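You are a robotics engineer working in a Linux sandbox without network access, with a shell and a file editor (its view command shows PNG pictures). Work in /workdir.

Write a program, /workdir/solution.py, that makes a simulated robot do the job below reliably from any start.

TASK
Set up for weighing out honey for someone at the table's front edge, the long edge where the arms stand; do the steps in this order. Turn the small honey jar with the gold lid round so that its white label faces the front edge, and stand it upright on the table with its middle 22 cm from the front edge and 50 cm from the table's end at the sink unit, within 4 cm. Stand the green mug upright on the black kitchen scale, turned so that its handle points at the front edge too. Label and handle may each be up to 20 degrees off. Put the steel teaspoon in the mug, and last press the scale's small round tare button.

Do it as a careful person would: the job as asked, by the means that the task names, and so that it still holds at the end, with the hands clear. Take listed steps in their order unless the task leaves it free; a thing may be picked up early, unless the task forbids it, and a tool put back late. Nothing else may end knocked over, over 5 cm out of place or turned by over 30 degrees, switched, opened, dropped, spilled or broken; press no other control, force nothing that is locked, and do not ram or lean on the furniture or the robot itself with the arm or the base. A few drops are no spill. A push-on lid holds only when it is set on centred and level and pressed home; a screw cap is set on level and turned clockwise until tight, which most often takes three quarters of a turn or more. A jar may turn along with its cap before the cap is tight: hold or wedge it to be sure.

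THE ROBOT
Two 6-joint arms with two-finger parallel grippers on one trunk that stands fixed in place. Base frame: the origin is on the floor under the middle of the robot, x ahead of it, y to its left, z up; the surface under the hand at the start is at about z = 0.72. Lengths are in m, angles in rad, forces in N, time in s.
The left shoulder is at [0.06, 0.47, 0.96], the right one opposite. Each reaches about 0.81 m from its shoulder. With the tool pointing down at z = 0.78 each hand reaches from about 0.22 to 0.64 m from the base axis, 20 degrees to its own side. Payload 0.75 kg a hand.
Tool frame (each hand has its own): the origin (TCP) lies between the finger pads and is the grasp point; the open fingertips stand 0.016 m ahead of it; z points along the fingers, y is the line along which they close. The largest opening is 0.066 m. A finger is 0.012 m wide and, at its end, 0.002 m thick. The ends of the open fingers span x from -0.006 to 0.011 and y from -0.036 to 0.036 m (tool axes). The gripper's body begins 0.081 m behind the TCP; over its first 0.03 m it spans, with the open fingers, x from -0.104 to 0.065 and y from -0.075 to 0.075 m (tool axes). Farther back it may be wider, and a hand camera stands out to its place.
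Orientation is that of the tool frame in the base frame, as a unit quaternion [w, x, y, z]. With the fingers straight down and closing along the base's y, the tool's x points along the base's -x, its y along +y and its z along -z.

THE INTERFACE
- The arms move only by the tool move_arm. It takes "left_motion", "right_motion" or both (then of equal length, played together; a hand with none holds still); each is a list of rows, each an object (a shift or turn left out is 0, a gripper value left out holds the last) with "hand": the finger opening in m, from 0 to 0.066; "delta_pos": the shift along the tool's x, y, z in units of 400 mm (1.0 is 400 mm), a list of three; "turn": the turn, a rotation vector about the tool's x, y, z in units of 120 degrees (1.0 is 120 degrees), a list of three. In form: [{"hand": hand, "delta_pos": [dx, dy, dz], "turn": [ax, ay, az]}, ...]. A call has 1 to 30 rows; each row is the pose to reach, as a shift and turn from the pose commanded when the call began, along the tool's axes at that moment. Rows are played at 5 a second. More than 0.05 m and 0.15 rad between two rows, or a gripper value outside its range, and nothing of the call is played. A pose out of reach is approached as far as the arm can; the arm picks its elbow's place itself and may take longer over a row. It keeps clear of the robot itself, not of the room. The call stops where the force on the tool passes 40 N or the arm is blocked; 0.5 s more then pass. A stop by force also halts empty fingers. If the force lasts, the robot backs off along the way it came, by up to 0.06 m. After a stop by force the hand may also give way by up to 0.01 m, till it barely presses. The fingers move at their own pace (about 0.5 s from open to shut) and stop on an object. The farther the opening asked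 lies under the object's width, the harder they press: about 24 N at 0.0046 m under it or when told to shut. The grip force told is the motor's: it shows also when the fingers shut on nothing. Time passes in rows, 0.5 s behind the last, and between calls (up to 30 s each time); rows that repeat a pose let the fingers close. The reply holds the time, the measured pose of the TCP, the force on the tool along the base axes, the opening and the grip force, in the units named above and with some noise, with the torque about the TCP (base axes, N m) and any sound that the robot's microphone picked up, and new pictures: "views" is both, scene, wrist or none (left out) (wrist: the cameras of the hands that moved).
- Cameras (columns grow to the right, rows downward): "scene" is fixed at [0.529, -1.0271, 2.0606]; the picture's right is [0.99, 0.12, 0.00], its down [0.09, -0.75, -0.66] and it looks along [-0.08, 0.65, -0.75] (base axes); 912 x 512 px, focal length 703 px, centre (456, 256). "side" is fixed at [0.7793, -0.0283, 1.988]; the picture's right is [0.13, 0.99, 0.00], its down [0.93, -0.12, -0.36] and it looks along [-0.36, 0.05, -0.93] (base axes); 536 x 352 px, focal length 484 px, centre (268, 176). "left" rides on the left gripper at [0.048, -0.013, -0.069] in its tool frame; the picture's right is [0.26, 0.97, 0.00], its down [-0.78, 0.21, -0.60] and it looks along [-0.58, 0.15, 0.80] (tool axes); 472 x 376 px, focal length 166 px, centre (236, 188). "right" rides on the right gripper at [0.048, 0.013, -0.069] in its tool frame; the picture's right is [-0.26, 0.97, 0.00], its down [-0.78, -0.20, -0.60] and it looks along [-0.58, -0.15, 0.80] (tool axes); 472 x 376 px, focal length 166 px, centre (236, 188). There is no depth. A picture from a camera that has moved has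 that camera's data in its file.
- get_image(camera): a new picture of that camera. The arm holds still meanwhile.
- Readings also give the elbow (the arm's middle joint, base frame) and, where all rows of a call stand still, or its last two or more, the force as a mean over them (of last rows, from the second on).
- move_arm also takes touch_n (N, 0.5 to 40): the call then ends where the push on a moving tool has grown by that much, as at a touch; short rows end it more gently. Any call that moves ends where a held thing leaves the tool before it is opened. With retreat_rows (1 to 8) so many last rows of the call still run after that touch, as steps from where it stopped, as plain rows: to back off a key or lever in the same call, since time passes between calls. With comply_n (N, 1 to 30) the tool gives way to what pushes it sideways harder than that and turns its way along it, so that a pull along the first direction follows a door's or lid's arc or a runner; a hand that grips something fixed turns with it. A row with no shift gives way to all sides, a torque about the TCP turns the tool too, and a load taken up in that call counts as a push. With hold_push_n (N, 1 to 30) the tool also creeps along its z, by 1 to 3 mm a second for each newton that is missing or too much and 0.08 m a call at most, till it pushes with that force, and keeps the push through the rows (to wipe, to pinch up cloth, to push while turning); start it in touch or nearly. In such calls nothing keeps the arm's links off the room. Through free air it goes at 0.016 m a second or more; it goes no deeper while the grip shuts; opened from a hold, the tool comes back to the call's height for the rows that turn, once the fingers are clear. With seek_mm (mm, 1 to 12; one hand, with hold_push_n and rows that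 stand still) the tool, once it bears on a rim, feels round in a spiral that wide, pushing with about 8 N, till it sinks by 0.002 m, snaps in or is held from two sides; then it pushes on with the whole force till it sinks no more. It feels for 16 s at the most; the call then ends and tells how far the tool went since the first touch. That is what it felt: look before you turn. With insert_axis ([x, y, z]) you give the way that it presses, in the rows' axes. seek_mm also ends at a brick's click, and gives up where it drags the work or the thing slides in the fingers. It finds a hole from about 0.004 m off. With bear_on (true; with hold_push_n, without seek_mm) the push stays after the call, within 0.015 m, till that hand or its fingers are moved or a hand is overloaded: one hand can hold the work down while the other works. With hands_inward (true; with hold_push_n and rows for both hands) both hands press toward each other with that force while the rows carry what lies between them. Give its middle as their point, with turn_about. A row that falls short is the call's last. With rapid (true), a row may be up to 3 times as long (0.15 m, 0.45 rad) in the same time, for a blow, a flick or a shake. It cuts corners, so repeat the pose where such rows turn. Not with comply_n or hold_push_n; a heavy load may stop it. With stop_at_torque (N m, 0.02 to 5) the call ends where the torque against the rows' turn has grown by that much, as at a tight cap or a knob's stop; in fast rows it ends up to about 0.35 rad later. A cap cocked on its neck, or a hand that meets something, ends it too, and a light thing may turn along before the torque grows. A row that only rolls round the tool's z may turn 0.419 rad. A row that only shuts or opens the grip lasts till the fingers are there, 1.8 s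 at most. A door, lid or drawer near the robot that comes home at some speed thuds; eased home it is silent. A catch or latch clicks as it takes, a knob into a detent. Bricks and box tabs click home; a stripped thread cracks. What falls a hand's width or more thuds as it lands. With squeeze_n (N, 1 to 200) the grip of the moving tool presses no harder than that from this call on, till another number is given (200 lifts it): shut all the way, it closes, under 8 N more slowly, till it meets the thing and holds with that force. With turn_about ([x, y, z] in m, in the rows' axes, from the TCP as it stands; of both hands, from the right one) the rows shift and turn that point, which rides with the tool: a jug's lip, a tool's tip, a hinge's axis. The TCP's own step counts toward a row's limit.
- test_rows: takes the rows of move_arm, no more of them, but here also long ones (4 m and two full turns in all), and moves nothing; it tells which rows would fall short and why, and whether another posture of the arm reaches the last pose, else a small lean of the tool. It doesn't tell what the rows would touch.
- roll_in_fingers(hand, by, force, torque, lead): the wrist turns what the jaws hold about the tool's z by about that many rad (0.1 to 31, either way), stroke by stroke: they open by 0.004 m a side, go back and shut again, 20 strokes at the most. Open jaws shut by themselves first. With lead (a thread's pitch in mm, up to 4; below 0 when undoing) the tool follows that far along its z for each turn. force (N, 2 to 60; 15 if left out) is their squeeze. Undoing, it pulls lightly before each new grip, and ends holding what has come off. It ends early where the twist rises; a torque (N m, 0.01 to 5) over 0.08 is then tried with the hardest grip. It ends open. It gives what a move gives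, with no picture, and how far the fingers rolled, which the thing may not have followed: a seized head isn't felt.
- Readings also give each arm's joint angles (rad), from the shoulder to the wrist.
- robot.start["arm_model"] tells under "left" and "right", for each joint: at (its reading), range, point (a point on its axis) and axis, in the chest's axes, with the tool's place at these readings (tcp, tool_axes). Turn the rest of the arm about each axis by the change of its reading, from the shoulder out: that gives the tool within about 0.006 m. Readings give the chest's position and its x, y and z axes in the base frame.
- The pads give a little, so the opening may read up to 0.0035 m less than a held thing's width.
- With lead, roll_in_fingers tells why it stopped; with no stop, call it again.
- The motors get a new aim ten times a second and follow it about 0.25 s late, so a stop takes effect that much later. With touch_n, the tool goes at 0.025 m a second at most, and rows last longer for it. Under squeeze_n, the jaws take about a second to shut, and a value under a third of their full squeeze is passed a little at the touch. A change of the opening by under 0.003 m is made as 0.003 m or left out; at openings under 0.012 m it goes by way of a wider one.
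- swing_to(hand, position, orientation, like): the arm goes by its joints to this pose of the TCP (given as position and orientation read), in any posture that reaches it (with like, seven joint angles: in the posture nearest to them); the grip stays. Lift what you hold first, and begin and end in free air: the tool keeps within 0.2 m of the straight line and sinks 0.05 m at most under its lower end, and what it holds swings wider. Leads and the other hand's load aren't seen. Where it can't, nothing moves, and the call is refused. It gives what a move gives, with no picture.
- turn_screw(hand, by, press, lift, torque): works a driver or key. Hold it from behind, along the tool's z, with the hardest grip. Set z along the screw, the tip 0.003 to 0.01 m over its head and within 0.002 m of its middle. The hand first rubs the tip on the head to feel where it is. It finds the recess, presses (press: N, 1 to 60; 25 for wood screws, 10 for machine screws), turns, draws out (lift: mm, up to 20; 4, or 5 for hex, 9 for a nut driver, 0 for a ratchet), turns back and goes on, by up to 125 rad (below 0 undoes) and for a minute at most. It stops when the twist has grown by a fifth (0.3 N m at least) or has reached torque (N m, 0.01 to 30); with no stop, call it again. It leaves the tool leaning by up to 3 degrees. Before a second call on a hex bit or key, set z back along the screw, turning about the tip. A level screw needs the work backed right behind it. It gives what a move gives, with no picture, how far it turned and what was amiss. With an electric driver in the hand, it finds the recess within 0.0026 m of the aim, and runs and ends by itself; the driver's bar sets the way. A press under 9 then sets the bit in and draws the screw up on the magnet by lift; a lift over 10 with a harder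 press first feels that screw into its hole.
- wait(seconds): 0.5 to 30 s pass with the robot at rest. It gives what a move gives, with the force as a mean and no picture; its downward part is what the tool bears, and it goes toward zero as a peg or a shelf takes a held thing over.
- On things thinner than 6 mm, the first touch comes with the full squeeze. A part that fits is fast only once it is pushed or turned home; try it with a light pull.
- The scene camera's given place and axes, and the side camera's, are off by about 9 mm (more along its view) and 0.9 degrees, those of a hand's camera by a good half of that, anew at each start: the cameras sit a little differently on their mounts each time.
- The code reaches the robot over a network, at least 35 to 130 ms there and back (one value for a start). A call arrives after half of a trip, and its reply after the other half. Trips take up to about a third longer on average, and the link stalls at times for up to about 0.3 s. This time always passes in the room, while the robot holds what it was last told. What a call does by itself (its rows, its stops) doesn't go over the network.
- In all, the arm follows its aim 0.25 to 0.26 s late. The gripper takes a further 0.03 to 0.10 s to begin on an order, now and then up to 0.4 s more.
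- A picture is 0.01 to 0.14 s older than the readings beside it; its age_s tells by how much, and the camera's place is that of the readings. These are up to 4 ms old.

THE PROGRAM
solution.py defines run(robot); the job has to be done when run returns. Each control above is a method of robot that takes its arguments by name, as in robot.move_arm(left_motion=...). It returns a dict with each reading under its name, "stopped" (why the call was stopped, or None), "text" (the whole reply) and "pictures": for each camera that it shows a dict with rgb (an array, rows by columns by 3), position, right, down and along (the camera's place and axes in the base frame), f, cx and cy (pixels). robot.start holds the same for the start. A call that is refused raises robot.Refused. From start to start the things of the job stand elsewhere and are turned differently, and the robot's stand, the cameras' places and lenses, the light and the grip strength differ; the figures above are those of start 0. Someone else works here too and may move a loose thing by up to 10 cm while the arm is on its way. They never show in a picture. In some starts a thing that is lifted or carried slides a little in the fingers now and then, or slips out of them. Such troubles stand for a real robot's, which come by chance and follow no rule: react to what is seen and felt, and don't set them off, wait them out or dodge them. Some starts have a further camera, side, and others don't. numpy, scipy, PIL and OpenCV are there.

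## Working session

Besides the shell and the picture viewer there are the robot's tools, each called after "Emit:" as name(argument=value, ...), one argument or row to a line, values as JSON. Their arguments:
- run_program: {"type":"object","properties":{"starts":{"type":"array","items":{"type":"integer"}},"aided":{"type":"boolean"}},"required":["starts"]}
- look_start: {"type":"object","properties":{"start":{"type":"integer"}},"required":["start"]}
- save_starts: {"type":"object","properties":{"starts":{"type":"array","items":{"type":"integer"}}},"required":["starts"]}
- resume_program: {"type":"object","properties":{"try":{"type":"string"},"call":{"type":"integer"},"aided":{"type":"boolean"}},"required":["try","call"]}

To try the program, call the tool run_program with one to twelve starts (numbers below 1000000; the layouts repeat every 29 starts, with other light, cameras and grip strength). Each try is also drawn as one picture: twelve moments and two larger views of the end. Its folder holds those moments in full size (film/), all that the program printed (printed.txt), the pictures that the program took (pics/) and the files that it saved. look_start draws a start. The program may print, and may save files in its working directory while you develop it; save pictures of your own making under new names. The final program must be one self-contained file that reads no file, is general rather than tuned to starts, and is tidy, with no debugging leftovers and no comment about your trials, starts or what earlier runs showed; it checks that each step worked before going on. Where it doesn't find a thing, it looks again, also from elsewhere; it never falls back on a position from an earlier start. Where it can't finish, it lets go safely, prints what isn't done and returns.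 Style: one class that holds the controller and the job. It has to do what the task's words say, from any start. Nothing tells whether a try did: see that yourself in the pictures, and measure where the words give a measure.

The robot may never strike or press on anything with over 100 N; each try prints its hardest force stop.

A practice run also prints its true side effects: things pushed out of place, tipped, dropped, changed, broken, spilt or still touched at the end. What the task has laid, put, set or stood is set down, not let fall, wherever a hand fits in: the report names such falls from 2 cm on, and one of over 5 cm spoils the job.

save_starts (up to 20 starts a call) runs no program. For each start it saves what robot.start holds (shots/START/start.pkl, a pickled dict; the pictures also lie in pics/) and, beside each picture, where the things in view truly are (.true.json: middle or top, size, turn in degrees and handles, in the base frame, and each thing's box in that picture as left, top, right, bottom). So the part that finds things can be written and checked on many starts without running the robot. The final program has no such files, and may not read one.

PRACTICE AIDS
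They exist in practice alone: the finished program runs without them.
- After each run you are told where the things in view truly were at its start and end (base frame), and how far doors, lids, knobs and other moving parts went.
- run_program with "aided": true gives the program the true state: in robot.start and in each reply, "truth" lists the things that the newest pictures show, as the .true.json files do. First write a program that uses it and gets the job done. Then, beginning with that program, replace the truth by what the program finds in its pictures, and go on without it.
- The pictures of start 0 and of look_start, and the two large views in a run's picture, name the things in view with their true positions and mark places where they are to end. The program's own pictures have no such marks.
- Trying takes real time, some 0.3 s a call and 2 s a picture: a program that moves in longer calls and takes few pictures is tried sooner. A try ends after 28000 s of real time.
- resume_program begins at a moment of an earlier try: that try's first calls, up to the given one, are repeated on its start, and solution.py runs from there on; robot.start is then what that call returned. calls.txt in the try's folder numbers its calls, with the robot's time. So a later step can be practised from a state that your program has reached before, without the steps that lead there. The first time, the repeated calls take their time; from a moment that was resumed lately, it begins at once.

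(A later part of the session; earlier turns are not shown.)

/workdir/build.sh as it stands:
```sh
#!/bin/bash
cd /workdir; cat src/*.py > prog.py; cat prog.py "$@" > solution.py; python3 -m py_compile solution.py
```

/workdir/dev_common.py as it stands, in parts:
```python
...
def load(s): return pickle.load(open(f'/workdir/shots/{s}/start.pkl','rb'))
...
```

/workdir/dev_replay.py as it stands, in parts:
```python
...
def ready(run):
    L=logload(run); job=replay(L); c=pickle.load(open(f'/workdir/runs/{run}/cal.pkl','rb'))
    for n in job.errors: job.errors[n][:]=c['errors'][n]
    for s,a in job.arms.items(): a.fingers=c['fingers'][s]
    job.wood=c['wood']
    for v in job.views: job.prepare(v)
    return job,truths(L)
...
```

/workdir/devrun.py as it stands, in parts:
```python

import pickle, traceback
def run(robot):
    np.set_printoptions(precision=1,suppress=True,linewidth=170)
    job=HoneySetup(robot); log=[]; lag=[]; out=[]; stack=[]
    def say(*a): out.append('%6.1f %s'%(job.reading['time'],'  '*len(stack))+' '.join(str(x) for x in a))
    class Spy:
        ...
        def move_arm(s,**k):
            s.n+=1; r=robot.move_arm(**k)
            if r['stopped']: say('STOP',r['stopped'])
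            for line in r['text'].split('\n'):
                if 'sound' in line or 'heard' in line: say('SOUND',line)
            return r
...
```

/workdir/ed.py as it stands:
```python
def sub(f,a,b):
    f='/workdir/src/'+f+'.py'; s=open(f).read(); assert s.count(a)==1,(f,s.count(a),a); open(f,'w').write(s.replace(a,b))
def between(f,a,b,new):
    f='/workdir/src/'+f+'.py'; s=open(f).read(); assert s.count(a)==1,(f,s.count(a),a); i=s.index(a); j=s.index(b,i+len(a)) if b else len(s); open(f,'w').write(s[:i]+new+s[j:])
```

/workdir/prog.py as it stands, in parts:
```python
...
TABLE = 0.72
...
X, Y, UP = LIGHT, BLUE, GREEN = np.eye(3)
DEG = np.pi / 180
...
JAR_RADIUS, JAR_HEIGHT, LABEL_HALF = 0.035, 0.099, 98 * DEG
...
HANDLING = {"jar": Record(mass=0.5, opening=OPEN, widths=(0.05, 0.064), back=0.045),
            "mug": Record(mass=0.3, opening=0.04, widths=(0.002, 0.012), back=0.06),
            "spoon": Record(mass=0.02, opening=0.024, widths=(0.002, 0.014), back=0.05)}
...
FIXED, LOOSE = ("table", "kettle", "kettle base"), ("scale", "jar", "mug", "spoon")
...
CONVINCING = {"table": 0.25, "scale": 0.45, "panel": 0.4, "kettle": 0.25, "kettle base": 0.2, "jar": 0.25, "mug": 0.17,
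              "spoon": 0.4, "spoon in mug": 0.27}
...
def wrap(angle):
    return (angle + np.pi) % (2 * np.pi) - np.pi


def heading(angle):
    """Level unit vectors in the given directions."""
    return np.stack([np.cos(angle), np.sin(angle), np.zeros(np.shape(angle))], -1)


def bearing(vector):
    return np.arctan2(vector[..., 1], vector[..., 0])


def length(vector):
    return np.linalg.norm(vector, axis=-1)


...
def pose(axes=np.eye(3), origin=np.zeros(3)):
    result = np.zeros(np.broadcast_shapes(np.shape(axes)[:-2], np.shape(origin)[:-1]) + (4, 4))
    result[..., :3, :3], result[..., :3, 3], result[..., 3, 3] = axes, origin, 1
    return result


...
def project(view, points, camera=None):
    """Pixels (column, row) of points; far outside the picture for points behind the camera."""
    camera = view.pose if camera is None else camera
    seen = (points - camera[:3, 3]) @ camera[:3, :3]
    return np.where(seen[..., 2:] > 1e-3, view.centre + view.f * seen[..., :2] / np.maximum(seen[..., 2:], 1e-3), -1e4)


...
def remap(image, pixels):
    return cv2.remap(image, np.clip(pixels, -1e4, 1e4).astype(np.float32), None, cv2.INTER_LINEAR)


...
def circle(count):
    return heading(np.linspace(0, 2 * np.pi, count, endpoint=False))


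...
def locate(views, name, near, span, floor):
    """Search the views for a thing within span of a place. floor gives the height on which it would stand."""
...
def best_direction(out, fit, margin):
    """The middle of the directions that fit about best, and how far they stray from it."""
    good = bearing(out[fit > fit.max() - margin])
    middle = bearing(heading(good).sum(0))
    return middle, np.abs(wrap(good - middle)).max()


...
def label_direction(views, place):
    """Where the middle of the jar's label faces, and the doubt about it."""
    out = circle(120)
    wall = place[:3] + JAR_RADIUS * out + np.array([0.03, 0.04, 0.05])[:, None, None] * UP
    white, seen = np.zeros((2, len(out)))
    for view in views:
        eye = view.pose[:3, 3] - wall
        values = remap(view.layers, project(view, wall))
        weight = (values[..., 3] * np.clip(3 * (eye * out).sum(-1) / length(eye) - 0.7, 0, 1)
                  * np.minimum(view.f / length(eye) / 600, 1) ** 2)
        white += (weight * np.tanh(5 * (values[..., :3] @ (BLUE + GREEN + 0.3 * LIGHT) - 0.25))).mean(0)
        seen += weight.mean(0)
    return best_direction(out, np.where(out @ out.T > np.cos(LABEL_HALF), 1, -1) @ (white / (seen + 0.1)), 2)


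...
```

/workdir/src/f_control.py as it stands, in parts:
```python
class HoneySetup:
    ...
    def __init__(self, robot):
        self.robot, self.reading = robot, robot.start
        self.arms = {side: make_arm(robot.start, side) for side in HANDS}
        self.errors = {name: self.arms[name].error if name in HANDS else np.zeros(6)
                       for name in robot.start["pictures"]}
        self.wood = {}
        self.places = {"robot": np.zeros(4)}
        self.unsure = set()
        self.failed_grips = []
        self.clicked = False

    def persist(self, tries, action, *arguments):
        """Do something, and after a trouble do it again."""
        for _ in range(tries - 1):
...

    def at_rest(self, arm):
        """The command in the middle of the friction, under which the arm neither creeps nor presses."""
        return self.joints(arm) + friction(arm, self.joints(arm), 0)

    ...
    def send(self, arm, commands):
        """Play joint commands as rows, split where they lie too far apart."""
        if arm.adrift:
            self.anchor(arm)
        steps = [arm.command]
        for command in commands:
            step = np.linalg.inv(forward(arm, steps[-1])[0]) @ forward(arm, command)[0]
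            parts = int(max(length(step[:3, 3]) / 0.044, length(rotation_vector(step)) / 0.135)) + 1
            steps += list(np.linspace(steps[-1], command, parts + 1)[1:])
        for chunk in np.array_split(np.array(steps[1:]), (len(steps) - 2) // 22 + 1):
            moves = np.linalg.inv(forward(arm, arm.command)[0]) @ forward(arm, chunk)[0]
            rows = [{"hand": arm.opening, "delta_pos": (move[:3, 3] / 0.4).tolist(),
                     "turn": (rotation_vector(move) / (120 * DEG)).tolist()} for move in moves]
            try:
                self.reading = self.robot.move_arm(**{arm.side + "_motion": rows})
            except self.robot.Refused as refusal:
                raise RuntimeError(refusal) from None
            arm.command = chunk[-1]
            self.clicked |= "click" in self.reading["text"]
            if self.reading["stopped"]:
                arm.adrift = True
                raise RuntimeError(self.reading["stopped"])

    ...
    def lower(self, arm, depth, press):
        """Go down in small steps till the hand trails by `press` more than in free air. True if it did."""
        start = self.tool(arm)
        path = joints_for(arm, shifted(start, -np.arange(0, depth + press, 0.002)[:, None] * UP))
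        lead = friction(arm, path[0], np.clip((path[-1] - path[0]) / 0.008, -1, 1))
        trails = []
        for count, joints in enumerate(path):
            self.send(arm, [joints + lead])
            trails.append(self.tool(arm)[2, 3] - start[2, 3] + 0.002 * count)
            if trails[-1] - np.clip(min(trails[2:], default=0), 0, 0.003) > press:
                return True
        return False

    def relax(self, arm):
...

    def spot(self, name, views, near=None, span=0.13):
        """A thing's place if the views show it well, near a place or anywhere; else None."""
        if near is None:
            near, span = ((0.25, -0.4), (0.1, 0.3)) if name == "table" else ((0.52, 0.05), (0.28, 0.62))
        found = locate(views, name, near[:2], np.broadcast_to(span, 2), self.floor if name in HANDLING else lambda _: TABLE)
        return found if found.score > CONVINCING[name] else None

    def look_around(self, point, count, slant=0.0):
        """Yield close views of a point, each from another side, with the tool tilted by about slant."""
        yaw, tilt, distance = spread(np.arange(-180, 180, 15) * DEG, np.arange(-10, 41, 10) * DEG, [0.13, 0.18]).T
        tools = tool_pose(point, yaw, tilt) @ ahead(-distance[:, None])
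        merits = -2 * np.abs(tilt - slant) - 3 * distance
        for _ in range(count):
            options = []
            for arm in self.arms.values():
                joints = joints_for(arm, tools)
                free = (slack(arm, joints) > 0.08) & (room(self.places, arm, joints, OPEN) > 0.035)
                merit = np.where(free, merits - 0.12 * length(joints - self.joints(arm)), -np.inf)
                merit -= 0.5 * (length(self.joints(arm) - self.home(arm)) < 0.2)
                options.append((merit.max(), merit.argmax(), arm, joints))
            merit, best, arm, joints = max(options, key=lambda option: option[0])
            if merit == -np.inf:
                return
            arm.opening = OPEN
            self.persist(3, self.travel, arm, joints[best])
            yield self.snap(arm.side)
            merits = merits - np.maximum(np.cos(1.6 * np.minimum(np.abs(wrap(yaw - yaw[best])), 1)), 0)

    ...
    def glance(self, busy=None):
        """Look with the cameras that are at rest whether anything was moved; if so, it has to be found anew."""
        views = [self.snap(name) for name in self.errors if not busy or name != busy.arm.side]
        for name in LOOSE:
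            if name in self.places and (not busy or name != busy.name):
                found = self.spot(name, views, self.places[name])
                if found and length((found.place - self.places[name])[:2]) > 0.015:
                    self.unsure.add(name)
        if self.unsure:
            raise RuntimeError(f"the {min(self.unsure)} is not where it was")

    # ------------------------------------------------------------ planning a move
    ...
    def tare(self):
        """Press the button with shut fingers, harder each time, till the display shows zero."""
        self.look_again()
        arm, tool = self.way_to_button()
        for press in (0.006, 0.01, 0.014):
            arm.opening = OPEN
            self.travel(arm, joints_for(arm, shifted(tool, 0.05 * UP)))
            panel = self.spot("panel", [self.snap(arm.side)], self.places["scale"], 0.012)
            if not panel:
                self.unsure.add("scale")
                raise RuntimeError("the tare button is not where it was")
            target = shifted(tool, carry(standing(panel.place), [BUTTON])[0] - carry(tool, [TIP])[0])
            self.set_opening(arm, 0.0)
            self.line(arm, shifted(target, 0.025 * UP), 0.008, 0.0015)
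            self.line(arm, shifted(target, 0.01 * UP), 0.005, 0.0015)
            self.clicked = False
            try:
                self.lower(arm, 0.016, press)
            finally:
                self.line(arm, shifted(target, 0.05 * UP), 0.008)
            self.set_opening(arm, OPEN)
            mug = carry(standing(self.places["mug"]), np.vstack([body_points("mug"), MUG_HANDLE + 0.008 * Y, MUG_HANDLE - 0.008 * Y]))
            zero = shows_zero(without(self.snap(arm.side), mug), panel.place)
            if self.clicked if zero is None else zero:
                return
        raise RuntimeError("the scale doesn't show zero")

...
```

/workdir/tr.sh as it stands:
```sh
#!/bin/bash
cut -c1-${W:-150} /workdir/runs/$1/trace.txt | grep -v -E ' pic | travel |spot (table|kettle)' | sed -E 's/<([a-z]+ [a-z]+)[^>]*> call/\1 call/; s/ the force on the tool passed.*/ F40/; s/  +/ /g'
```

Emit:
run_program(
  starts=[3,8,1,6,9,15],
  aided=true,
)

```text
start 3: the program ran to its end; ended at 469 s after 252 calls; force stops 0; side effects: none; picture: runs/014_start3/film.png
truly, at the start (base frame, m): honey jar middle [0.571, 0.091, 0.768], turned 152.0 degrees; pale worktable top top [0.628, 0.31, 0.72], turned -90.0 degrees; mug middle [0.532, -0.367, 0.767], turned -142.0 degrees; kitchen scale pan top [0.468, -0.1, 0.738], turned -90.0 degrees; teaspoon middle [0.466, 0.258, 0.727], turned -6.0 degrees; kitchen scale tare button middle [0.364, -0.155, 0.739], slid to -0.0 (shut 0.0, open 0.002); lid middle [0.571, 0.091, 0.812], turned 152.0 degrees; kitchen scale middle [0.45, -0.1, 0.729], turned -90.0 degrees
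truly, at the end (base frame, m): honey jar middle [0.476, 0.078, 0.768], turned -86.0 degrees; pale worktable top top [0.628, 0.31, 0.72], turned -90.0 degrees; mug middle [0.452, -0.094, 0.785], turned 177.0 degrees; kitchen scale pan top [0.468, -0.1, 0.738], turned -90.0 degrees; teaspoon middle [0.475, -0.115, 0.808], turned 98.0 degrees; kettle switch middle [0.572, 0.448, 0.937], turned to 0.0 degrees (shut 0.0, open 14.0); sponge middle [0.5, -0.77, 0.926]; kettle lid middle [0.659, 0.509, 0.926], turned to -0.0 degrees (shut 0.0, open 78.0)
truly, parts that move: kitchen scale tare button slides from 0 (shut) to 2 (open) mm: -0 at the start, -0 to 2 on the way, -0 at the end; kettle switch turns from 0 (shut) to 14 (open) degrees: 0 at the start, 0 to 0 on the way, 0 at the end; kettle lid turns from 0 (shut) to 78 (open) degrees: -0 at the start, -0 to -0 on the way, -0 at the end; top left sink unit drawer slides from 0 (shut) to 475 (open) mm: 0 at the start, 0 to 0 on the way, 0 at the end; second left sink unit drawer slides from 0 (shut) to 475 (open) mm: 0 at the start, 0 to 0 on the way, 0 at the end

start 8: the program ran to its end; ended at 415 s after 227 calls; force stops 0; side effects: none; picture: runs/014_start8/film.png
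truly, at the start (base frame, m): honey jar middle [0.572, 0.023, 0.768], turned 139.0 degrees; pale worktable top top [0.578, 0.36, 0.72], turned -90.0 degrees; mug middle [0.477, -0.307, 0.767], turned 112.0 degrees; kitchen scale pan top [0.418, -0.05, 0.738], turned -90.0 degrees; teaspoon middle [0.317, 0.3, 0.727], turned 167.0 degrees; kitchen scale tare button middle [0.314, -0.105, 0.739], slid to -0.0 (shut 0.0, open 0.002); lid middle [0.572, 0.023, 0.812], turned 139.0 degrees; kitchen scale middle [0.4, -0.05, 0.729], turned -90.0 degrees; tear strip middle [0.672, -0.25, 0.725], turned -90.0 degrees; tear strip middle [0.671, -0.15, 0.725], turned -90.0 degrees; drink sachet middle [0.713, -0.25, 0.725], turned -90.0 degrees; drink sachet middle [0.712, -0.15, 0.725], turned -90.0 degrees
truly, at the end (base frame, m): honey jar middle [0.424, 0.13, 0.768], turned -91.0 degrees; pale worktable top top [0.578, 0.36, 0.72], turned -90.0 degrees; mug middle [0.405, -0.041, 0.785], turned 173.0 degrees; kitchen scale pan top [0.418, -0.05, 0.738], turned -90.0 degrees; teaspoon middle [0.44, -0.054, 0.808], turned 152.0 degrees; kitchen scale tare button middle [0.314, -0.105, 0.739], slid to -0.0 (shut 0.0, open 0.002); kettle switch middle [0.522, 0.498, 0.937], turned to 0.0 degrees (shut 0.0, open 14.0); sponge middle [0.45, -0.72, 0.926]; kettle lid middle [0.609, 0.559, 0.926], turned to -0.0 degrees (shut 0.0, open 78.0); lid middle [0.424, 0.13, 0.812], turned -91.0 degrees
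truly, parts that move: kitchen scale tare button slides from 0 (shut) to 2 (open) mm: -0 at the start, -0 to 2 on the way, -0 at the end; top left sink unit drawer slides from 0 (shut) to 475 (open) mm: 0 at the start, 0 to 0 on the way, 0 at the end; kettle switch turns from 0 (shut) to 14 (open) degrees: 0 at the start, 0 to 0 on the way, 0 at the end; kettle lid turns from 0 (shut) to 78 (open) degrees: -0 at the start, -0 to -0 on the way, -0 at the end; second left sink unit drawer slides from 0 (shut) to 475 (open) mm: 0 at the start, 0 to 0 on the way, 0 at the end

start 1: the program ran to its end; ended at 461 s after 242 calls; force stops 0; side effects: none; picture: runs/014_start1/film.png
truly, at the start (base frame, m): honey jar middle [0.511, 0.126, 0.768], turned 101.0 degrees; pale worktable top top [0.578, 0.36, 0.72], turned -90.0 degrees; mug middle [0.465, -0.239, 0.767], turned 94.0 degrees; kitchen scale pan top [0.418, -0.05, 0.738], turned -90.0 degrees; teaspoon middle [0.396, 0.286, 0.727], turned -176.0 degrees; kitchen scale tare button middle [0.314, -0.105, 0.739], slid to -0.0 (shut 0.0, open 0.002); kitchen scale middle [0.4, -0.05, 0.729], turned -90.0 degrees; lid middle [0.511, 0.126, 0.812], turned 101.0 degrees; tear strip middle [0.672, -0.25, 0.725], turned -90.0 degrees; tear strip middle [0.671, -0.151, 0.725], turned -90.0 degrees; drink sachet middle [0.713, -0.25, 0.725], turned -90.0 degrees; drink sachet middle [0.712, -0.15, 0.725], turned -90.0 degrees
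truly, at the end (base frame, m): honey jar middle [0.423, 0.127, 0.768], turned -91.0 degrees; pale worktable top top [0.578, 0.36, 0.72], turned -90.0 degrees; mug middle [0.402, -0.053, 0.785], turned -179.0 degrees; kitchen scale pan top [0.418, -0.05, 0.738], turned -90.0 degrees; teaspoon middle [0.437, -0.063, 0.808], turned 145.0 degrees; kitchen scale tare button middle [0.314, -0.105, 0.739], slid to -0.0 (shut 0.0, open 0.002); kettle switch middle [0.522, 0.498, 0.937], turned to 0.0 degrees (shut 0.0, open 14.0); sponge middle [0.45, -0.72, 0.926]; kettle lid middle [0.609, 0.559, 0.926], turned to -0.0 degrees (shut 0.0, open 78.0); electric kettle middle [0.58, 0.539, 0.829], turned -145.0 degrees
truly, parts that move: kitchen scale tare button slides from 0 (shut) to 2 (open) mm: -0 at the start, -0 to 2 on the way, -0 at the end; top left sink unit drawer slides from 0 (shut) to 475 (open) mm: 0 at the start, 0 to 0 on the way, 0 at the end; kettle switch turns from 0 (shut) to 14 (open) degrees: 0 at the start, 0 to 0 on the way, 0 at the end; kettle lid turns from 0 (shut) to 78 (open) degrees: -0 at the start, -0 to -0 on the way, -0 at the end
Trying again: the mug is not where it was

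start 6: the program ran to its end; ended at 500 s after 315 calls; force stops 1, the hardest at 40 N; side effects: none; picture: runs/014_start6/film.png
truly, at the start (base frame, m): honey jar middle [0.588, -0.185, 0.768], turned 170.0 degrees; pale worktable top top [0.578, 0.16, 0.72], turned -90.0 degrees; mug middle [0.507, -0.459, 0.767], turned -6.0 degrees; kitchen scale pan top [0.418, -0.25, 0.738], turned -90.0 degrees; teaspoon middle [0.452, 0.157, 0.727], turned 15.0 degrees; kitchen scale tare button middle [0.314, -0.305, 0.739], slid to -0.0 (shut 0.0, open 0.002); kitchen scale middle [0.4, -0.25, 0.729], turned -90.0 degrees; kettle switch middle [0.522, 0.298, 0.937], turned to 0.0 degrees (shut 0.0, open 14.0); lid middle [0.588, -0.185, 0.812], turned 170.0 degrees
truly, at the end (base frame, m): honey jar middle [0.422, -0.072, 0.768], turned -76.0 degrees; pale worktable top top [0.578, 0.16, 0.72], turned -90.0 degrees; mug middle [0.402, -0.25, 0.785], turned -180.0 degrees; kitchen scale pan top [0.418, -0.25, 0.738], turned -90.0 degrees; teaspoon middle [0.442, -0.254, 0.809], turned 167.0 degrees; kitchen scale tare button middle [0.314, -0.305, 0.739], slid to -0.0 (shut 0.0, open 0.002); kettle switch middle [0.522, 0.298, 0.937], turned to 0.0 degrees (shut 0.0, open 14.0); kettle lid middle [0.609, 0.359, 0.926], turned to -0.0 degrees (shut 0.0, open 78.0); kitchen scale middle [0.4, -0.25, 0.729], turned -90.0 degrees
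truly, parts that move: kitchen scale tare button slides from 0 (shut) to 2 (open) mm: -0 at the start, -0 to 2 on the way, -0 at the end; kettle switch turns from 0 (shut) to 14 (open) degrees: 0 at the start, 0 to 0 on the way, 0 at the end; kettle lid turns from 0 (shut) to 78 (open) degrees: -0 at the start, -0 to -0 on the way, -0 at the end
Trying again: stopped in row 1 (right hand): the force on the tool passed its limit at 40 N (the readings are from after the stop); the commanded pose is now the measured one

start 9: the program ran to its end; ended at 499 s after 284 calls; force stops 0; side effects: none; picture: runs/014_start9/film.png
truly, at the start (base frame, m): honey jar middle [0.638, 0.11, 0.768], turned -19.0 degrees; pale worktable top top [0.628, 0.41, 0.72], turned -90.0 degrees; mug middle [0.501, -0.277, 0.767], turned 162.0 degrees; kitchen scale pan top [0.468, 0.0, 0.738], turned -90.0 degrees; teaspoon middle [0.461, 0.311, 0.727], turned -16.0 degrees; kitchen scale tare button middle [0.364, -0.055, 0.739], slid to -0.0 (shut 0.0, open 0.002); kettle switch middle [0.572, 0.548, 0.937], turned to 0.0 degrees (shut 0.0, open 14.0); kettle lid middle [0.659, 0.609, 0.926], turned to -0.0 degrees (shut 0.0, open 78.0); kitchen scale middle [0.45, 0.0, 0.729], turned -90.0 degrees; electric kettle middle [0.63, 0.589, 0.829], turned -145.0 degrees
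truly, at the end (base frame, m): honey jar middle [0.479, 0.174, 0.768], turned -91.0 degrees; pale worktable top top [0.628, 0.41, 0.72], turned -90.0 degrees; mug middle [0.453, -0.001, 0.785], turned -178.0 degrees; kitchen scale pan top [0.468, 0.0, 0.738], turned -90.0 degrees; teaspoon middle [0.486, -0.01, 0.807], turned 154.0 degrees; kitchen scale tare button middle [0.364, -0.055, 0.739], slid to -0.0 (shut 0.0, open 0.002); sponge middle [0.5, -0.67, 0.926]; kettle switch middle [0.572, 0.548, 0.937], turned to 0.0 degrees (shut 0.0, open 14.0); lid middle [0.479, 0.174, 0.812], turned -91.0 degrees
truly, parts that move: kitchen scale tare button slides from 0 (shut) to 2 (open) mm: -0 at the start, -0 to 2 on the way, -0 at the end; kettle switch turns from 0 (shut) to 14 (open) degrees: 0 at the start, 0 to 0 on the way, 0 at the end; kettle lid turns from 0 (shut) to 78 (open) degrees: -0 at the start, -0 to -0 on the way, -0 at the end; top left sink unit drawer slides from 0 (shut) to 475 (open) mm: 0 at the start, 0 to 0 on the way, 0 at the end; second left sink unit drawer slides from 0 (shut) to 475 (open) mm: 0 at the start, 0 to 0 on the way, 0 at the end
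Trying again: the spoon is not where it was

start 15: the program ran to its end; ended at 485 s after 273 calls; force stops 0; side effects: none; picture: runs/014_start15/film.png
truly, at the start (base frame, m): honey jar middle [0.517, 0.143, 0.768], turned 170.0 degrees; pale worktable top top [0.578, 0.36, 0.72], turned -90.0 degrees; mug middle [0.489, -0.269, 0.767], turned 62.0 degrees; kitchen scale pan top [0.418, -0.05, 0.738], turned -90.0 degrees; teaspoon middle [0.323, 0.221, 0.727], turned 85.0 degrees; kitchen scale tare button middle [0.314, -0.105, 0.739], slid to -0.0 (shut 0.0, open 0.002); lid middle [0.517, 0.143, 0.812], turned 170.0 degrees; kitchen scale middle [0.4, -0.05, 0.729], turned -90.0 degrees; kettle switch middle [0.522, 0.498, 0.937], turned to 0.0 degrees (shut 0.0, open 14.0)
truly, at the end (base frame, m): honey jar middle [0.433, 0.131, 0.768], turned -84.0 degrees; pale worktable top top [0.578, 0.36, 0.72], turned -90.0 degrees; mug middle [0.403, -0.049, 0.785], turned 178.0 degrees; kitchen scale pan top [0.418, -0.05, 0.738], turned -90.0 degrees; teaspoon middle [0.42, -0.068, 0.807], turned 92.0 degrees; kitchen scale tare button middle [0.314, -0.105, 0.739], slid to -0.0 (shut 0.0, open 0.002); kettle switch middle [0.522, 0.498, 0.937], turned to 0.0 degrees (shut 0.0, open 14.0); sponge middle [0.45, -0.72, 0.926]; kettle lid middle [0.609, 0.559, 0.926], turned to -0.0 degrees (shut 0.0, open 78.0); electric kettle middle [0.58, 0.539, 0.829], turned -145.0 degrees
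truly, parts that move: kitchen scale tare button slides from 0 (shut) to 2 (open) mm: -0 at the start, -0 to 2 on the way, -0 at the end; kettle switch turns from 0 (shut) to 14 (open) degrees: 0 at the start, 0 to 0 on the way, 0 at the end; kettle lid turns from 0 (shut) to 78 (open) degrees: -0 at the start, -0 to -0 on the way, -0 at the end; top left sink unit drawer slides from 0 (shut) to 475 (open) mm: 0 at the start, 0 to 0 on the way, 0 at the end
Trying again: the jar is not where it was
Trying again: the jar is not where it was
```

```bash
cd /workdir
cat > sm.sh <<'E'
#!/bin/bash
for r in "$@"; do for d in /workdir/runs/$r*; do echo "== $(basename $d)"; grep -E "plan |STOP|TROUBLE in (make|find|tare|glance|plan|let_go|give_back|travel)|Error|survey" $d/trace.txt | sed -E 's/ the force on the tool passed.*/ F40/; s/  +/ /g; s/; the commanded pose.*//; s/^ //' | cut -c1-${W:-130}; done; done
E
chmod +x sm.sh; ./sm.sh 014_start6 014_start15 014_start8; ./tr.sh 014_start6 | sed -n '/put jar/,/put mug/p'
```

```text
== 014_start6
0.0 survey call 0
108.4 plan jar -> <jar right tilt 12 yaw -45 end [ 424.6 -74. 720. -179.6] merit 1.92>
182.0 plan jar -> <jar right tilt 12 yaw -165 end [ 424.6 -74. 720. -179.6] merit 2.00>
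240.7 plan mug -> <mug right tilt 0 yaw 75 end [ 420.8 -250.7 738. -179.6] merit 2.00>
287.7 plan spoon -> <spoon left tilt -28 yaw 180 end [302.7 195.2 720. 90. ] merit 1.26>
357.2 plan spoon -> <spoon right tilt -28 yaw 180 end [ 427.3 -252.7 768.5 165. ] merit 1.79>
463.4 STOP stopped in row 1 (right hand): F40
467.3 TROUBLE in tare stopped in row 1 (right hand): F40
== 014_start15
0.0 survey call 0
105.4 plan jar -> <jar left tilt 12 yaw -105 end [427.9 129.8 720. 179.6] merit 2.00>
183.6 plan mug -> <mug right tilt 0 yaw -30 end [418.6 -48.9 738. 179.6] merit 2.00>
249.7 plan spoon -> <spoon left tilt 0 yaw 180 end [420.6 -51. 766.1 90. ] merit 1.22>
278.9 TROUBLE in glance the jar is not where it was
284.1 TROUBLE in make the jar is not where it was
307.1 plan spoon -> <spoon left tilt 0 yaw 180 end [420.6 -51. 766.1 90. ] merit 1.20>
312.0 TROUBLE in glance the jar is not where it was
317.2 TROUBLE in make the jar is not where it was
340.6 plan spoon -> <spoon left tilt 0 yaw 180 end [420.6 -51. 766.1 90. ] merit 1.21>
== 014_start8
0.0 survey call 0
104.2 plan jar -> <jar left tilt 35 yaw -120 end [425.7 131.3 720. 179.7] merit 1.09>
186.8 plan mug -> <mug right tilt -12 yaw 15 end [418.6 -49.6 738. 179.7] merit 1.80>
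254.5 plan spoon -> <spoon left tilt -28 yaw 180 end [426.9 -44.4 768.5 150. ] merit 1.79>
 108.4 put jar call 56
 108.4 look_again call 56
 108.4 plan jar -> <jar right tilt 12 yaw -45 end [ 424.6 -74. 720. -179.6] merit 1.92>
 108.4 make jar right call 56
 108.4 take jar right call 56
 147.5 glance jar right call 59
 148.5 spot scale -> [ 402.8 -251.3 720. 0.4] score 0.72 seen 0.81 doubt 0
 148.5 spot mug -> None
 148.5 spot spoon -> [498.2 167.7 720. 15.1] score 0.71 seen 1.51 doubt 0
 149.6 spot jar 0.03 -> [ 591.5 -185.2 720. 22.5] score 0.35 seen 0.33 doubt 92
 151.7 line right 0.008 0.0015 miss [ 0.2 -0.4 -0.4] calls 2 w 66.0
 153.3 line right 0.005 0.002 miss [ 0.8 -0. -0. ] calls 1 w 66.0
 156.0 set_opening right 0.0 w 58.4 f 24.4
 156.0 set_down <jar right tilt 12 yaw -45 end [ 424.6 -74. 720. -179.6] merit 1.92> call 70
 165.9 lower right 0.02 0.004 True tips [427.4 -73.6 805.8] F [4.8, 4.3, 12.7] calls 5
 165.9 let_go jar right call 77
 168.6 set_opening right 0.066 w 66.0 f 0.0
 170.6 line right 0.007 miss [1.7 0.7 1.3] calls 1 w 66.0
 170.6 look_again call 80
 170.6 find jar call 80
 182.0 spot jar -> [432. -73.3 720. 171. ] score 0.46 seen 0.82 doubt 9
 182.0 find jar -> 
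 182.0 plan jar -> <jar right tilt 12 yaw -165 end [ 424.6 -74. 720. -179.6] merit 2.00>
 182.0 make jar right call 87
 182.0 take jar right call 87
 189.1 glance jar right call 89
 190.1 spot scale -> None
 190.1 spot mug -> [ 491.6 -458.6 720. -5. ] score 0.49 seen 0.88 doubt 3
 190.1 spot spoon -> [498.2 167.3 720. 14.9] score 0.72 seen 1.52 doubt 0
 191.2 spot jar 0.03 -> [ 431.3 -74.8 720. -161.2] score 0.33 seen 0.32 doubt 179
 193.5 line right 0.008 0.0015 miss [0.1 0. 0.2] calls 2 w 66.0
 195.1 line right 0.005 0.002 miss [-0.4 0.7 -0.3] calls 1 w 66.0
 197.9 set_opening right 0.0 w 58.4 f 24.0
 197.9 set_down <jar right tilt 12 yaw -165 end [ 424.6 -74. 720. -179.6] merit 2.00> call 100
 199.3 line right 0.007 0.005 miss [-1.6 1.1 -4.5] calls 1 w 58.4
 201.8 line right 0.006 0.004 miss [-0.3 0.7 -0.9] calls 1 w 58.4
 210.5 lower right 0.02 0.004 True tips [427.2 -72.3 805.7] F [5.0, 7.9, 9.3] calls 11
 210.5 let_go jar right call 114
 213.3 set_opening right 0.066 w 66.0 f 0.0
 215.3 line right 0.007 miss [ 6.6 -1.6 4.6] calls 1 w 66.0
 215.3 look_again call 117
 215.3 find jar call 117
 228.1 spot jar -> [ 424.9 -74.1 720. -178.5] score 0.51 seen 0.82 doubt 20
 240.7 spot jar -> [ 425. -73.9 720. -172.5] score 0.54 seen 1.24 doubt 4
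 240.7 find jar -> 
 240.7 put mug call 129
```

```bash
cd /workdir && cat > t22.py <<'E'
from dev_replay import *
import sys
run=sys.argv[1]; job,T=ready(run); rows=[]
for i,v in enumerate(job.views):
    st=v.info['stack']
    if (st and st[-1].startswith('find jar')) or i<16 and len(sys.argv)>2:
        t=[t for t in v.info.get('truth',[]) if t['name']=='honey jar']
        if not t: continue
        yaw=np.radians(t[0]['yaw']-90); job.places=v.info['places']; f=locate([v],'jar',job.places['jar'][:2],(.02,.02),job.floor); pl=f.place
        a=yaw+np.linspace(-np.pi,np.pi,720); z=np.linspace(.085,0,95)
        wall=pl[:3]+JAR_RADIUS*heading(a)+z[:,None,None]*UP; px=project(v,wall)
        eye=v.pose[:3,3]-wall; face=(eye*heading(a)).sum(-1)/length(eye)
        im=np.uint8(np.clip(remap(v.rgb,px)*1.4,0,255)*(face>0)[...,None]); w=remap(v.layers,px)[...,:3]@(BLUE+GREEN+.3*LIGHT)
        im2=np.uint8(np.clip(128+127*np.tanh(5*(w-.25)),0,255)*(face>.23))[...,None].repeat(3,2)
        for m in (im,im2):
            for e in (-98,98): m[::3,360+2*e]=(255,0,255)
        cv2.putText(im,'%d %s err %.0f d%.0f'%(i,v.name,wrap(pl[3]-yaw)/DEG,f.doubt/DEG),(5,15),0,.5,(255,255,255))
        rows.append(np.hstack([im,im2]))
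cv2.imwrite('v/a.png',np.vstack(rows)[...,::-1])
E
python3 t22.py 014_start6
```

```text
(no output)
```

View /workdir/v/a.png

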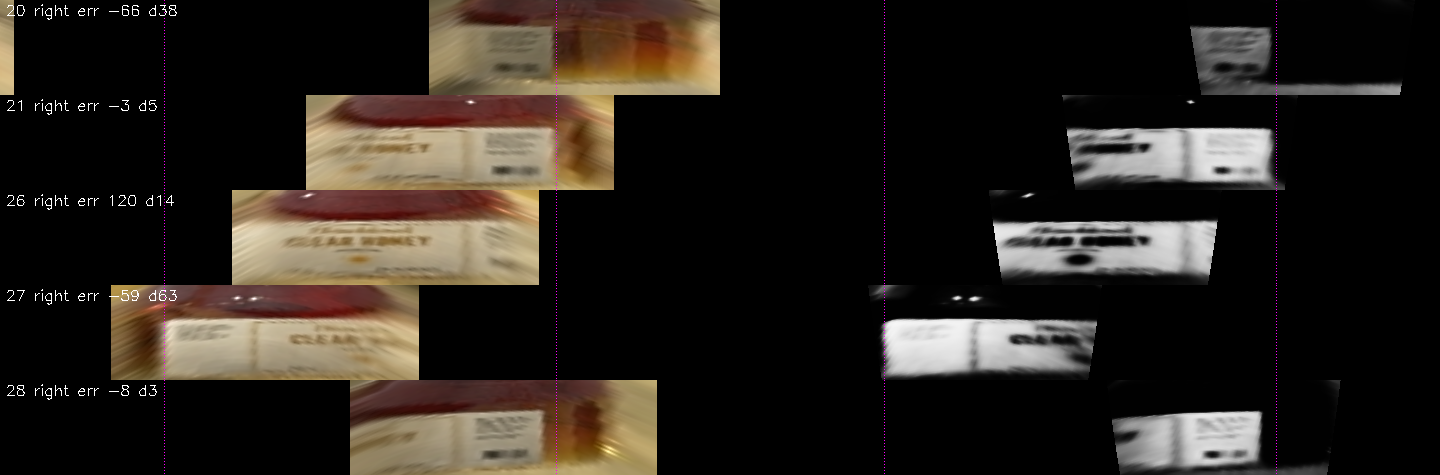

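```bash
cd /workdir && cat > t23.py <<'E'
from dev_replay import *
import sys
groups=[]
for run in sorted(os.path.basename(os.path.dirname(p)) for p in glob.glob('runs/*/cal.pkl')):
    if run[:3] in ('008','009','010','011','012'): continue
    job,T=ready(run); n=14+len(job.errors)-2
    if len(job.views)<n: continue
    sets=[('survey',job.views[:n])]; cur=[]
    for v in job.views[n:]:
        st=v.info.get('stack')
        if st and st[-1].startswith('find jar'):
            cur=cur+[v] if cur and cur[-1].info['stack']==st else [v]
            if len(cur)>1: sets.append(('find%d'%len(cur),cur))
    for tag,views in sets:
        t=[t for v in views for t in v.info.get('truth',[]) if t['name']=='honey jar']
        if not t: continue
        f=locate(views,'jar',np.array(t[-1]['centre'][:2]),(.03,.03),lambda _:TABLE); place=f.place
        out=circle(120); wall=place[:3]+JAR_RADIUS*out+np.array([0.02,.025,0.03,.035,0.04,.045,0.05,.055])[:,None,None]*UP; data=[]
        for view in views:
            eye=view.pose[:3,3]-wall
            data.append((remap(view.layers,project(view,wall)),(eye*out).sum(-1)/length(eye),view.f/length(eye)))
        groups.append((run,tag,np.radians(t[-1]['yaw']-90),data))
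pickle.dump(groups,open('label.pkl','wb')); print(len(groups))
E
python3 t23.py; cat > t24.py <<'E'
from dev_replay import *
G=pickle.load(open('label.pkl','rb')); out=circle(120)
def est(data,m,th,k,f0,half,rows):
    white,seen=np.zeros((2,120))
    for val,face,res in data:
        w=(val[...,3]*np.clip(3*face-f0,0,1)*np.minimum(res/600,1)**2)[rows]
        white+=(w*np.tanh(k*(val[rows][...,:3]@m-th))).mean(0); seen+=w.mean(0)
    return best_direction(out,np.where(out@out.T>np.cos(half),1,-1)@(white/(seen+.1)),2)
res=[]
for mi,m in enumerate((BLUE+GREEN+.3*LIGHT,BLUE+2*GREEN+.3*LIGHT,BLUE+GREEN,BLUE+GREEN+.6*LIGHT)):
  for th in (-.3,-.15,0,.1,.25):
    for f0 in (.7,1.1):
      for rows in (slice(0,8),slice(2,7)):
        e=np.array([(wrap(a-y),d) for r,t,y,data in G for a,d in [est(data,m,th,4,f0,98*DEG,rows)]])/DEG
        ok=e[:,1]<12; res.append((np.sqrt((e[ok,0]**2).mean()),np.abs(e[ok,0]).max(),e[ok,0].mean(),(~ok).sum(),mi,th,f0,rows.start))
res.sort()
for r in res[:14]: print(np.round(r,1))
print([np.round(r,1) for r in res if r[4:]==(0,.25,.7,2)])
E
python3 t24.py
```

```text
39
[ 4.2  8.  -1.7  7.   2.   0.2  0.7  2. ]
[ 4.6  9.5 -1.8  7.   2.   0.2  0.7  0. ]
[12.6 63.5 -3.9  9.   2.   0.2  1.1  2. ]
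[12.7 65.  -4.   8.   0.   0.2  0.7  0. ]
[13.4 63.5 -3.6 12.   0.   0.2  1.1  0. ]
[13.4 67.  -3.9  9.   2.   0.2  1.1  0. ]
[14.5 59.5 -3.9  6.   0.  -0.3  0.7  2. ]
[14.6 59.5 -3.8  6.   2.  -0.2  0.7  2. ]
[14.6 58.  -3.6  5.   2.  -0.3  0.7  2. ]
[14.7 58.  -3.2  6.   2.  -0.3  0.7  0. ]
[14.7 59.5 -3.8  6.   2.  -0.2  0.7  0. ]
[15.  56.5 -4.7  9.   2.  -0.3  1.1  0. ]
[15.2 59.5 -4.4  8.   2.  -0.2  1.1  0. ]
[15.2 59.5 -4.7  8.   0.  -0.3  1.1  2. ]
[array([16.1, 62. , -5.6,  7. ,  0. ,  0.2,  0.7,  2. ])]
```

```bash
cd /workdir && cat > t25.py <<'E'
from dev_replay import *
G=pickle.load(open('label.pkl','rb')); out=circle(120)
exec(open('t24.py').read().split('res=[]')[0].split('out=circle(120)')[1])
print(' '.join('%s/%s:%.0f(%.0f)'%(r[2:].replace('_start','s'),t[-1],wrap(a-y)/DEG,d/DEG) for r,t,y,data in G for a,d in [est(data,BLUE+GREEN,-.15,4,.7,98*DEG,slice(2,7))]))
# colour statistics
L=[];H=[]
for r,t,y,data in G:
    off=np.abs(wrap(bearing(out)-y))
    for val,face,res in data:
        ok=(val[...,3]>.9)&(face>.5)&(res>500); ok[:2]=False; ok[7:]=False
        for arr,m in ((L,(off<90*DEG)&(off>60*DEG)),(H,off>110*DEG)):
            if (ok&m).sum()>20: arr.append(np.median(val[ok&m][:,:3],0))
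for a in (L,H): print(len(a)); print(np.percentile(a,[0,5,25,50,75,95,100],axis=0).T)
E
python3 t25.py
```

```text
6s0/y:1(3) 6s3/y:2(4) 6s4/y:-4(5) 6s6/y:2(4) 6s8/y:4(2) 6s9/y:-4(5) 7s11/y:-1(3) 3s0/y:1(3) 3s0/2:-2(4) 3s3/y:2(4) 3s3/2:2(3) 3s3/3:-56(3) 3s3/4:-43(41) 3s8/y:0(2) 3s8/2:7(6) 3s8/3:19(24) 3s8/4:4(3) 4s1/y:1(3) 4s1/2:19(21) 4s1/3:2(2) 4s15/y:-5(9) 4s15/2:13(20) 4s15/3:-2(2) 4s15/2:-6(6) 4s15/3:-5(5) 4s15/4:-5(5) 4s3/y:2(4) 4s3/2:2(3) 4s3/3:-60(4) 4s3/4:-35(37) 4s6/y:2(4) 4s6/2:-3(5) 4s6/3:-5(3) 4s6/4:-4(2) 4s6/5:-4(4) 4s8/y:0(2) 4s8/2:16(21) 4s9/y:-4(5) 4s9/2:1(3)
12
[[-0.119 -0.108 -0.076  0.059  0.19   0.23   0.258]
 [ 0.26   0.26   0.305  0.406  0.432  0.452  0.455]
 [ 0.049  0.05   0.068  0.073  0.081  0.092  0.095]]
6
[[-1.41  -1.41  -1.401 -1.277 -1.143 -1.12  -1.116]
 [-0.527 -0.522 -0.5   -0.434 -0.371 -0.235 -0.193]
 [-0.66  -0.659 -0.654 -0.482 -0.31  -0.298 -0.294]]
```

```bash
cd /workdir && python3 - <<'E'
s=open('t23.py').read()
s=s.replace("""            if len(cur)>1: sets.append(('find%d'%len(cur),cur))
""","""            if len(cur)>1: sets.append(('find%d'%len(cur),cur))
        else: cur=[]
""")
open('t23.py','w').write(s)
E
python3 t23.py; python3 t24.py; python3 t25.py | head -1
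```

```text
34
[ 1.6  5.  -0.5  4.   2.   0.   0.7  0. ]
[ 1.9  5.  -0.7  4.   1.  -0.3  0.7  0. ]
[ 1.9  5.  -0.6  4.   0.  -0.2  0.7  0. ]
[ 1.9  5.  -0.7  4.   3.  -0.3  0.7  0. ]
[ 2.   5.  -0.4  5.   1.  -0.2  1.1  0. ]
[ 2.   5.  -0.8  4.   3.  -0.3  0.7  2. ]
[ 2.   5.  -0.7  5.   1.  -0.2  1.1  2. ]
[ 2.   5.  -0.7  3.   2.   0.1  0.7  2. ]
[ 2.1  5.  -0.4  6.   1.  -0.3  1.1  0. ]
[ 2.1  5.  -0.7  3.   0.   0.   0.7  0. ]
[ 2.1  5.  -0.6  4.   2.   0.   0.7  2. ]
[ 2.1  5.5 -0.6  5.   3.  -0.2  1.1  2. ]
[ 2.1  5.  -0.7  3.   1.  -0.2  0.7  0. ]
[ 2.1  5.  -0.8  4.   1.  -0.3  0.7  2. ]
[array([ 4.3, 13. , -1.4,  3. ,  0. ,  0.2,  0.7,  2. ])]
6s0/y:1(3) 6s3/y:2(4) 6s4/y:-4(5) 6s6/y:2(4) 6s8/y:4(2) 6s9/y:-4(5) 7s11/y:-1(3) 3s0/y:1(3) 3s0/2:-2(4) 3s3/y:2(4) 3s3/2:2(3) 3s3/2:1(3) 3s8/y:0(2) 3s8/2:7(6) 3s8/2:-2(3) 4s1/y:1(3) 4s1/2:19(21) 4s1/3:2(2) 4s15/y:-5(9) 4s15/2:13(20) 4s15/3:-2(2) 4s15/2:-6(6) 4s15/2:-5(5) 4s3/y:2(4) 4s3/2:2(3) 4s3/2:-1(3) 4s6/y:2(4) 4s6/2:-3(5) 4s6/2:-17(18) 4s6/3:-5(3) 4s8/y:0(2) 4s8/2:16(21) 4s9/y:-4(5) 4s9/2:1(3)
```

```bash
cd /workdir && cat > e1.py <<'E'
from ed import *
sub('d_find','np.array([0.03, 0.04, 0.05])[:, None, None]','np.linspace(0.02, 0.055, 8)[:, None, None]')
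sub('d_find','np.tanh(5 * (values[..., :3] @ (BLUE + GREEN + 0.3 * LIGHT) - 0.25))','np.tanh(4 * (values[..., :3] @ (BLUE + GREEN + 0.3 * LIGHT) + 0.1))')
E
python3 e1.py; ./build.sh devrun.py; cat > t26.py <<'E'
# glance reliability
from dev_replay import *
import sys, collections
R=collections.defaultdict(list)
for run in sorted(os.path.basename(os.path.dirname(p)) for a in sys.argv[1:] for p in glob.glob('runs/%s*/cal.pkl'%a)):
    job,T=ready(run); groups=[]; last=False
    for i,v in enumerate(job.views):
        st=v.info['stack']; g=bool(st) and st[-1].startswith('glance')
        if g and not last: groups.append([])
        if g: groups[-1].append(v); v.i=i
        last=g
    for views in groups:
        job.places=views[0].info['places']; st=views[0].info['stack']
        for name in LOOSE:
            if name not in job.places or '<'+name in st[-1]: continue
            pl=job.places[name]; f=locate(views,name,pl[:2],(.13,.13),job.floor if name!='scale' else lambda _:TABLE)
            g=locate(views,name,pl[:2],(.005,.005),job.floor if name!='scale' else lambda _:TABLE)
            d=length((f.place-pl)[:2])*1e3; R[name].append((f.score,d))
            if d>8: print(run,views[0].i,st[-2][:8] if len(st)>1 else 'end',name,'d %.0f score %.2f seen %.2f | at place %.2f seen %.2f'%(d,f.score,f.seen,g.score,g.seen))
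for n,a in R.items():
    a=np.array(a); print(n,len(a),'right:',np.percentile(a[a[:,1]<8,0],[0,10,50,100]))
E
python3 t26.py 014; ./tr.sh 014_start6 | sed -n '/ tare /,$p' | head -24
```

```text
014_start15 16 take <ja scale d 14 score 0.20 seen 0.98 | at place 0.43 seen 0.91
014_start15 32 take <sp jar d 16 score 0.28 seen 0.53 | at place 0.38 seen 0.54
014_start15 39 take <sp jar d 16 score 0.28 seen 0.53 | at place 0.38 seen 0.54
014_start3 16 take <ja scale d 9 score 0.19 seen 0.92 | at place 0.14 seen 0.92
014_start3 37 take <sp scale d 8 score 0.24 seen 0.93 | at place 0.56 seen 0.87
014_start3 51 end scale d 8 score 0.24 seen 0.93 | at place 0.57 seen 0.87
014_start6 22 take <ja scale d 9 score 0.22 seen 0.83 | at place 0.17 seen 0.83
014_start8 37 insert < scale d 10 score 0.26 seen 0.84 | at place 0.28 seen 0.86
scale 44 right: [0.129 0.244 0.365 0.763]
mug 30 right: [0.152 0.355 0.525 0.64 ]
spoon 22 right: [0.183 0.408 0.648 0.721]
jar 36 right: [0.326 0.339 0.493 0.613]
 432.9 tare call 262
 432.9 look_again call 262
 448.3 spot panel 0.012 -> [ 403.9 -251. 720. -0.7] score 0.87 seen 1.00 doubt 0
 451.8 set_opening right 0.0 w 0.0 f 18.4
 454.7 line right 0.008 0.0015 miss [ 0.2 0. -0.1] calls 3 w 0.0
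 455.9 line right 0.005 0.0015 miss [-0.6 -0.3 0.3] calls 1 w 0.0
 460.7 SOUND heard: click
 463.4 STOP stopped in row 1 (right hand): F40
 464.5 TROUBLE in lower stopped in row 1 (right hand): F40
 467.3 line right 0.008 miss [1.5 0.2 0.3] calls 2 w 0.0
 467.3 TROUBLE in tare stopped in row 1 (right hand): F40
 467.3 tare call 285
 467.3 look_again call 285
 469.3 spot panel 0.012 -> [ 404.1 -250.4 720. -0.3] score 0.87 seen 1.00 doubt 0
 472.4 set_opening right 0.0 w 0.0 f 18.9
 473.7 line right 0.008 0.0015 miss [ 0.3 -0.3 0.1] calls 1 w 0.0
 474.9 line right 0.005 0.0015 miss [-0.7 -1. -0.2] calls 1 w 0.0
 480.1 SOUND heard: click
 483.2 lower right 0.016 0.006 True tips [ 323.3 -302.9 740. ] F [-13.4, -11.9, 33.3] calls 10
 485.2 line right 0.008 miss [0.6 1. 0.8] calls 1 w 0.0
 488.3 set_opening right 0.066 w 65.6 f 0.1
 498.4 glance call 309
 500.3 spot scale -> None
 500.3 spot jar -> [ 423.3 -70.4 720. -171. ] score 0.50 seen 0.54 doubt 6
```

```bash
cd /workdir && cat > e1.py <<'E'
from ed import *
F='f_control'
sub(F,'''        self.clicked = False

    def persist''','''        self.sightings = []

    def persist''')
sub(F,'''            self.clicked |= "click" in self.reading["text"]
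''','')
sub(F,'''    def at_rest(self, arm):''','''    def clicked(self):
        return "click" in self.reading["text"]

    def at_rest(self, arm):''')
sub(F,'''"""Go down in small steps till the hand trails by `press` more than in free air. True if it did."""''','''"""Go down in small steps till the hand trails by `press` more than in free air, or something clicks."""''')
sub(F,''', 0, 0.003) > press:
                return True
        return False
''',''', 0, 0.003) > press or self.clicked():
                return
''')
sub(F,'''            self.clicked = False
            try:
                self.lower(arm, 0.016, press)
''','''            try:
                self.lower(arm, 0.016, press)
                clicked = self.clicked()
''')
sub(F,'if self.clicked if zero is None else zero:','if zero or zero is None and clicked:')
between(F,'    def spot(self','    def look_around','''    def search(self, name, views, near, span):
        return locate(views, name, near[:2], np.broadcast_to(span, 2), self.floor if name in HANDLING else lambda _: TABLE)

    def spot(self, name, views, near=None, span=0.13):
        """A thing's place if the views show it well, near a place or anywhere; else None."""
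        if near is None:
            near, span = ((0.25, -0.4), (0.1, 0.3)) if name == "table" else ((0.52, 0.05), (0.28, 0.62))
        found = self.search(name, views, near, span)
        return found if found.score > CONVINCING[name] else None

''')
between(F,'            if name in self.places and (not busy','        if self.unsure:','''            if name in self.places and (not busy or name != busy.name):
                here, best = (self.search(name, views, self.places[name], span) for span in (0.005, 0.13))
                known = [self.places[name]] + [place for other, place in self.sightings if other == name]
                if best.score > max(0.6 * CONVINCING[name], here.score + 0.15) and length((known - best.place)[:, :2]).min() > 0.015:
                    self.sightings.append((name, best.place))
                    self.unsure.add(name)
''')
s=open('devrun.py').read()
s=s.replace("""            s.n+=1; r=robot.move_arm(**k)
""","""            s.n+=1
            key=[x for x in k if x.endswith('_motion')][0]; rows=k[key]
            if drops and stack and stack[-1].startswith(drops[0]) and len(rows)>8 and rows[0]['hand']==0 and rng.random()<.6:
                drops.pop(0); rows=rows[:rng.integers(3,len(rows))]; last=dict(rows[-1]); rows[-1]['hand']=.066 if 'jar' in stack[-1] else .02
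                r=robot.move_arm(**{key:rows+[rows[-1],last,last,last]}); r=dict(r); r['stopped']='dev drop'
            else: r=robot.move_arm(**k)
""")
s=s.replace("    def say(*a)","    drops=list(DROPS); rng=np.random.default_rng(int(abs(robot.start['left_position'][0])*1e5)+SEED)\n    def say(*a)")
s=s.replace("import pickle, traceback","import pickle, traceback\nDROPS=[]; SEED=0")
open('devrun.py','w').write(s)
E
python3 e1.py; sed 's/^DROPS=\[\]/DROPS=["insert"]*3/' devrun.py > devdrop.py; ./build.sh devdrop.py
```

```text
(no output)
```

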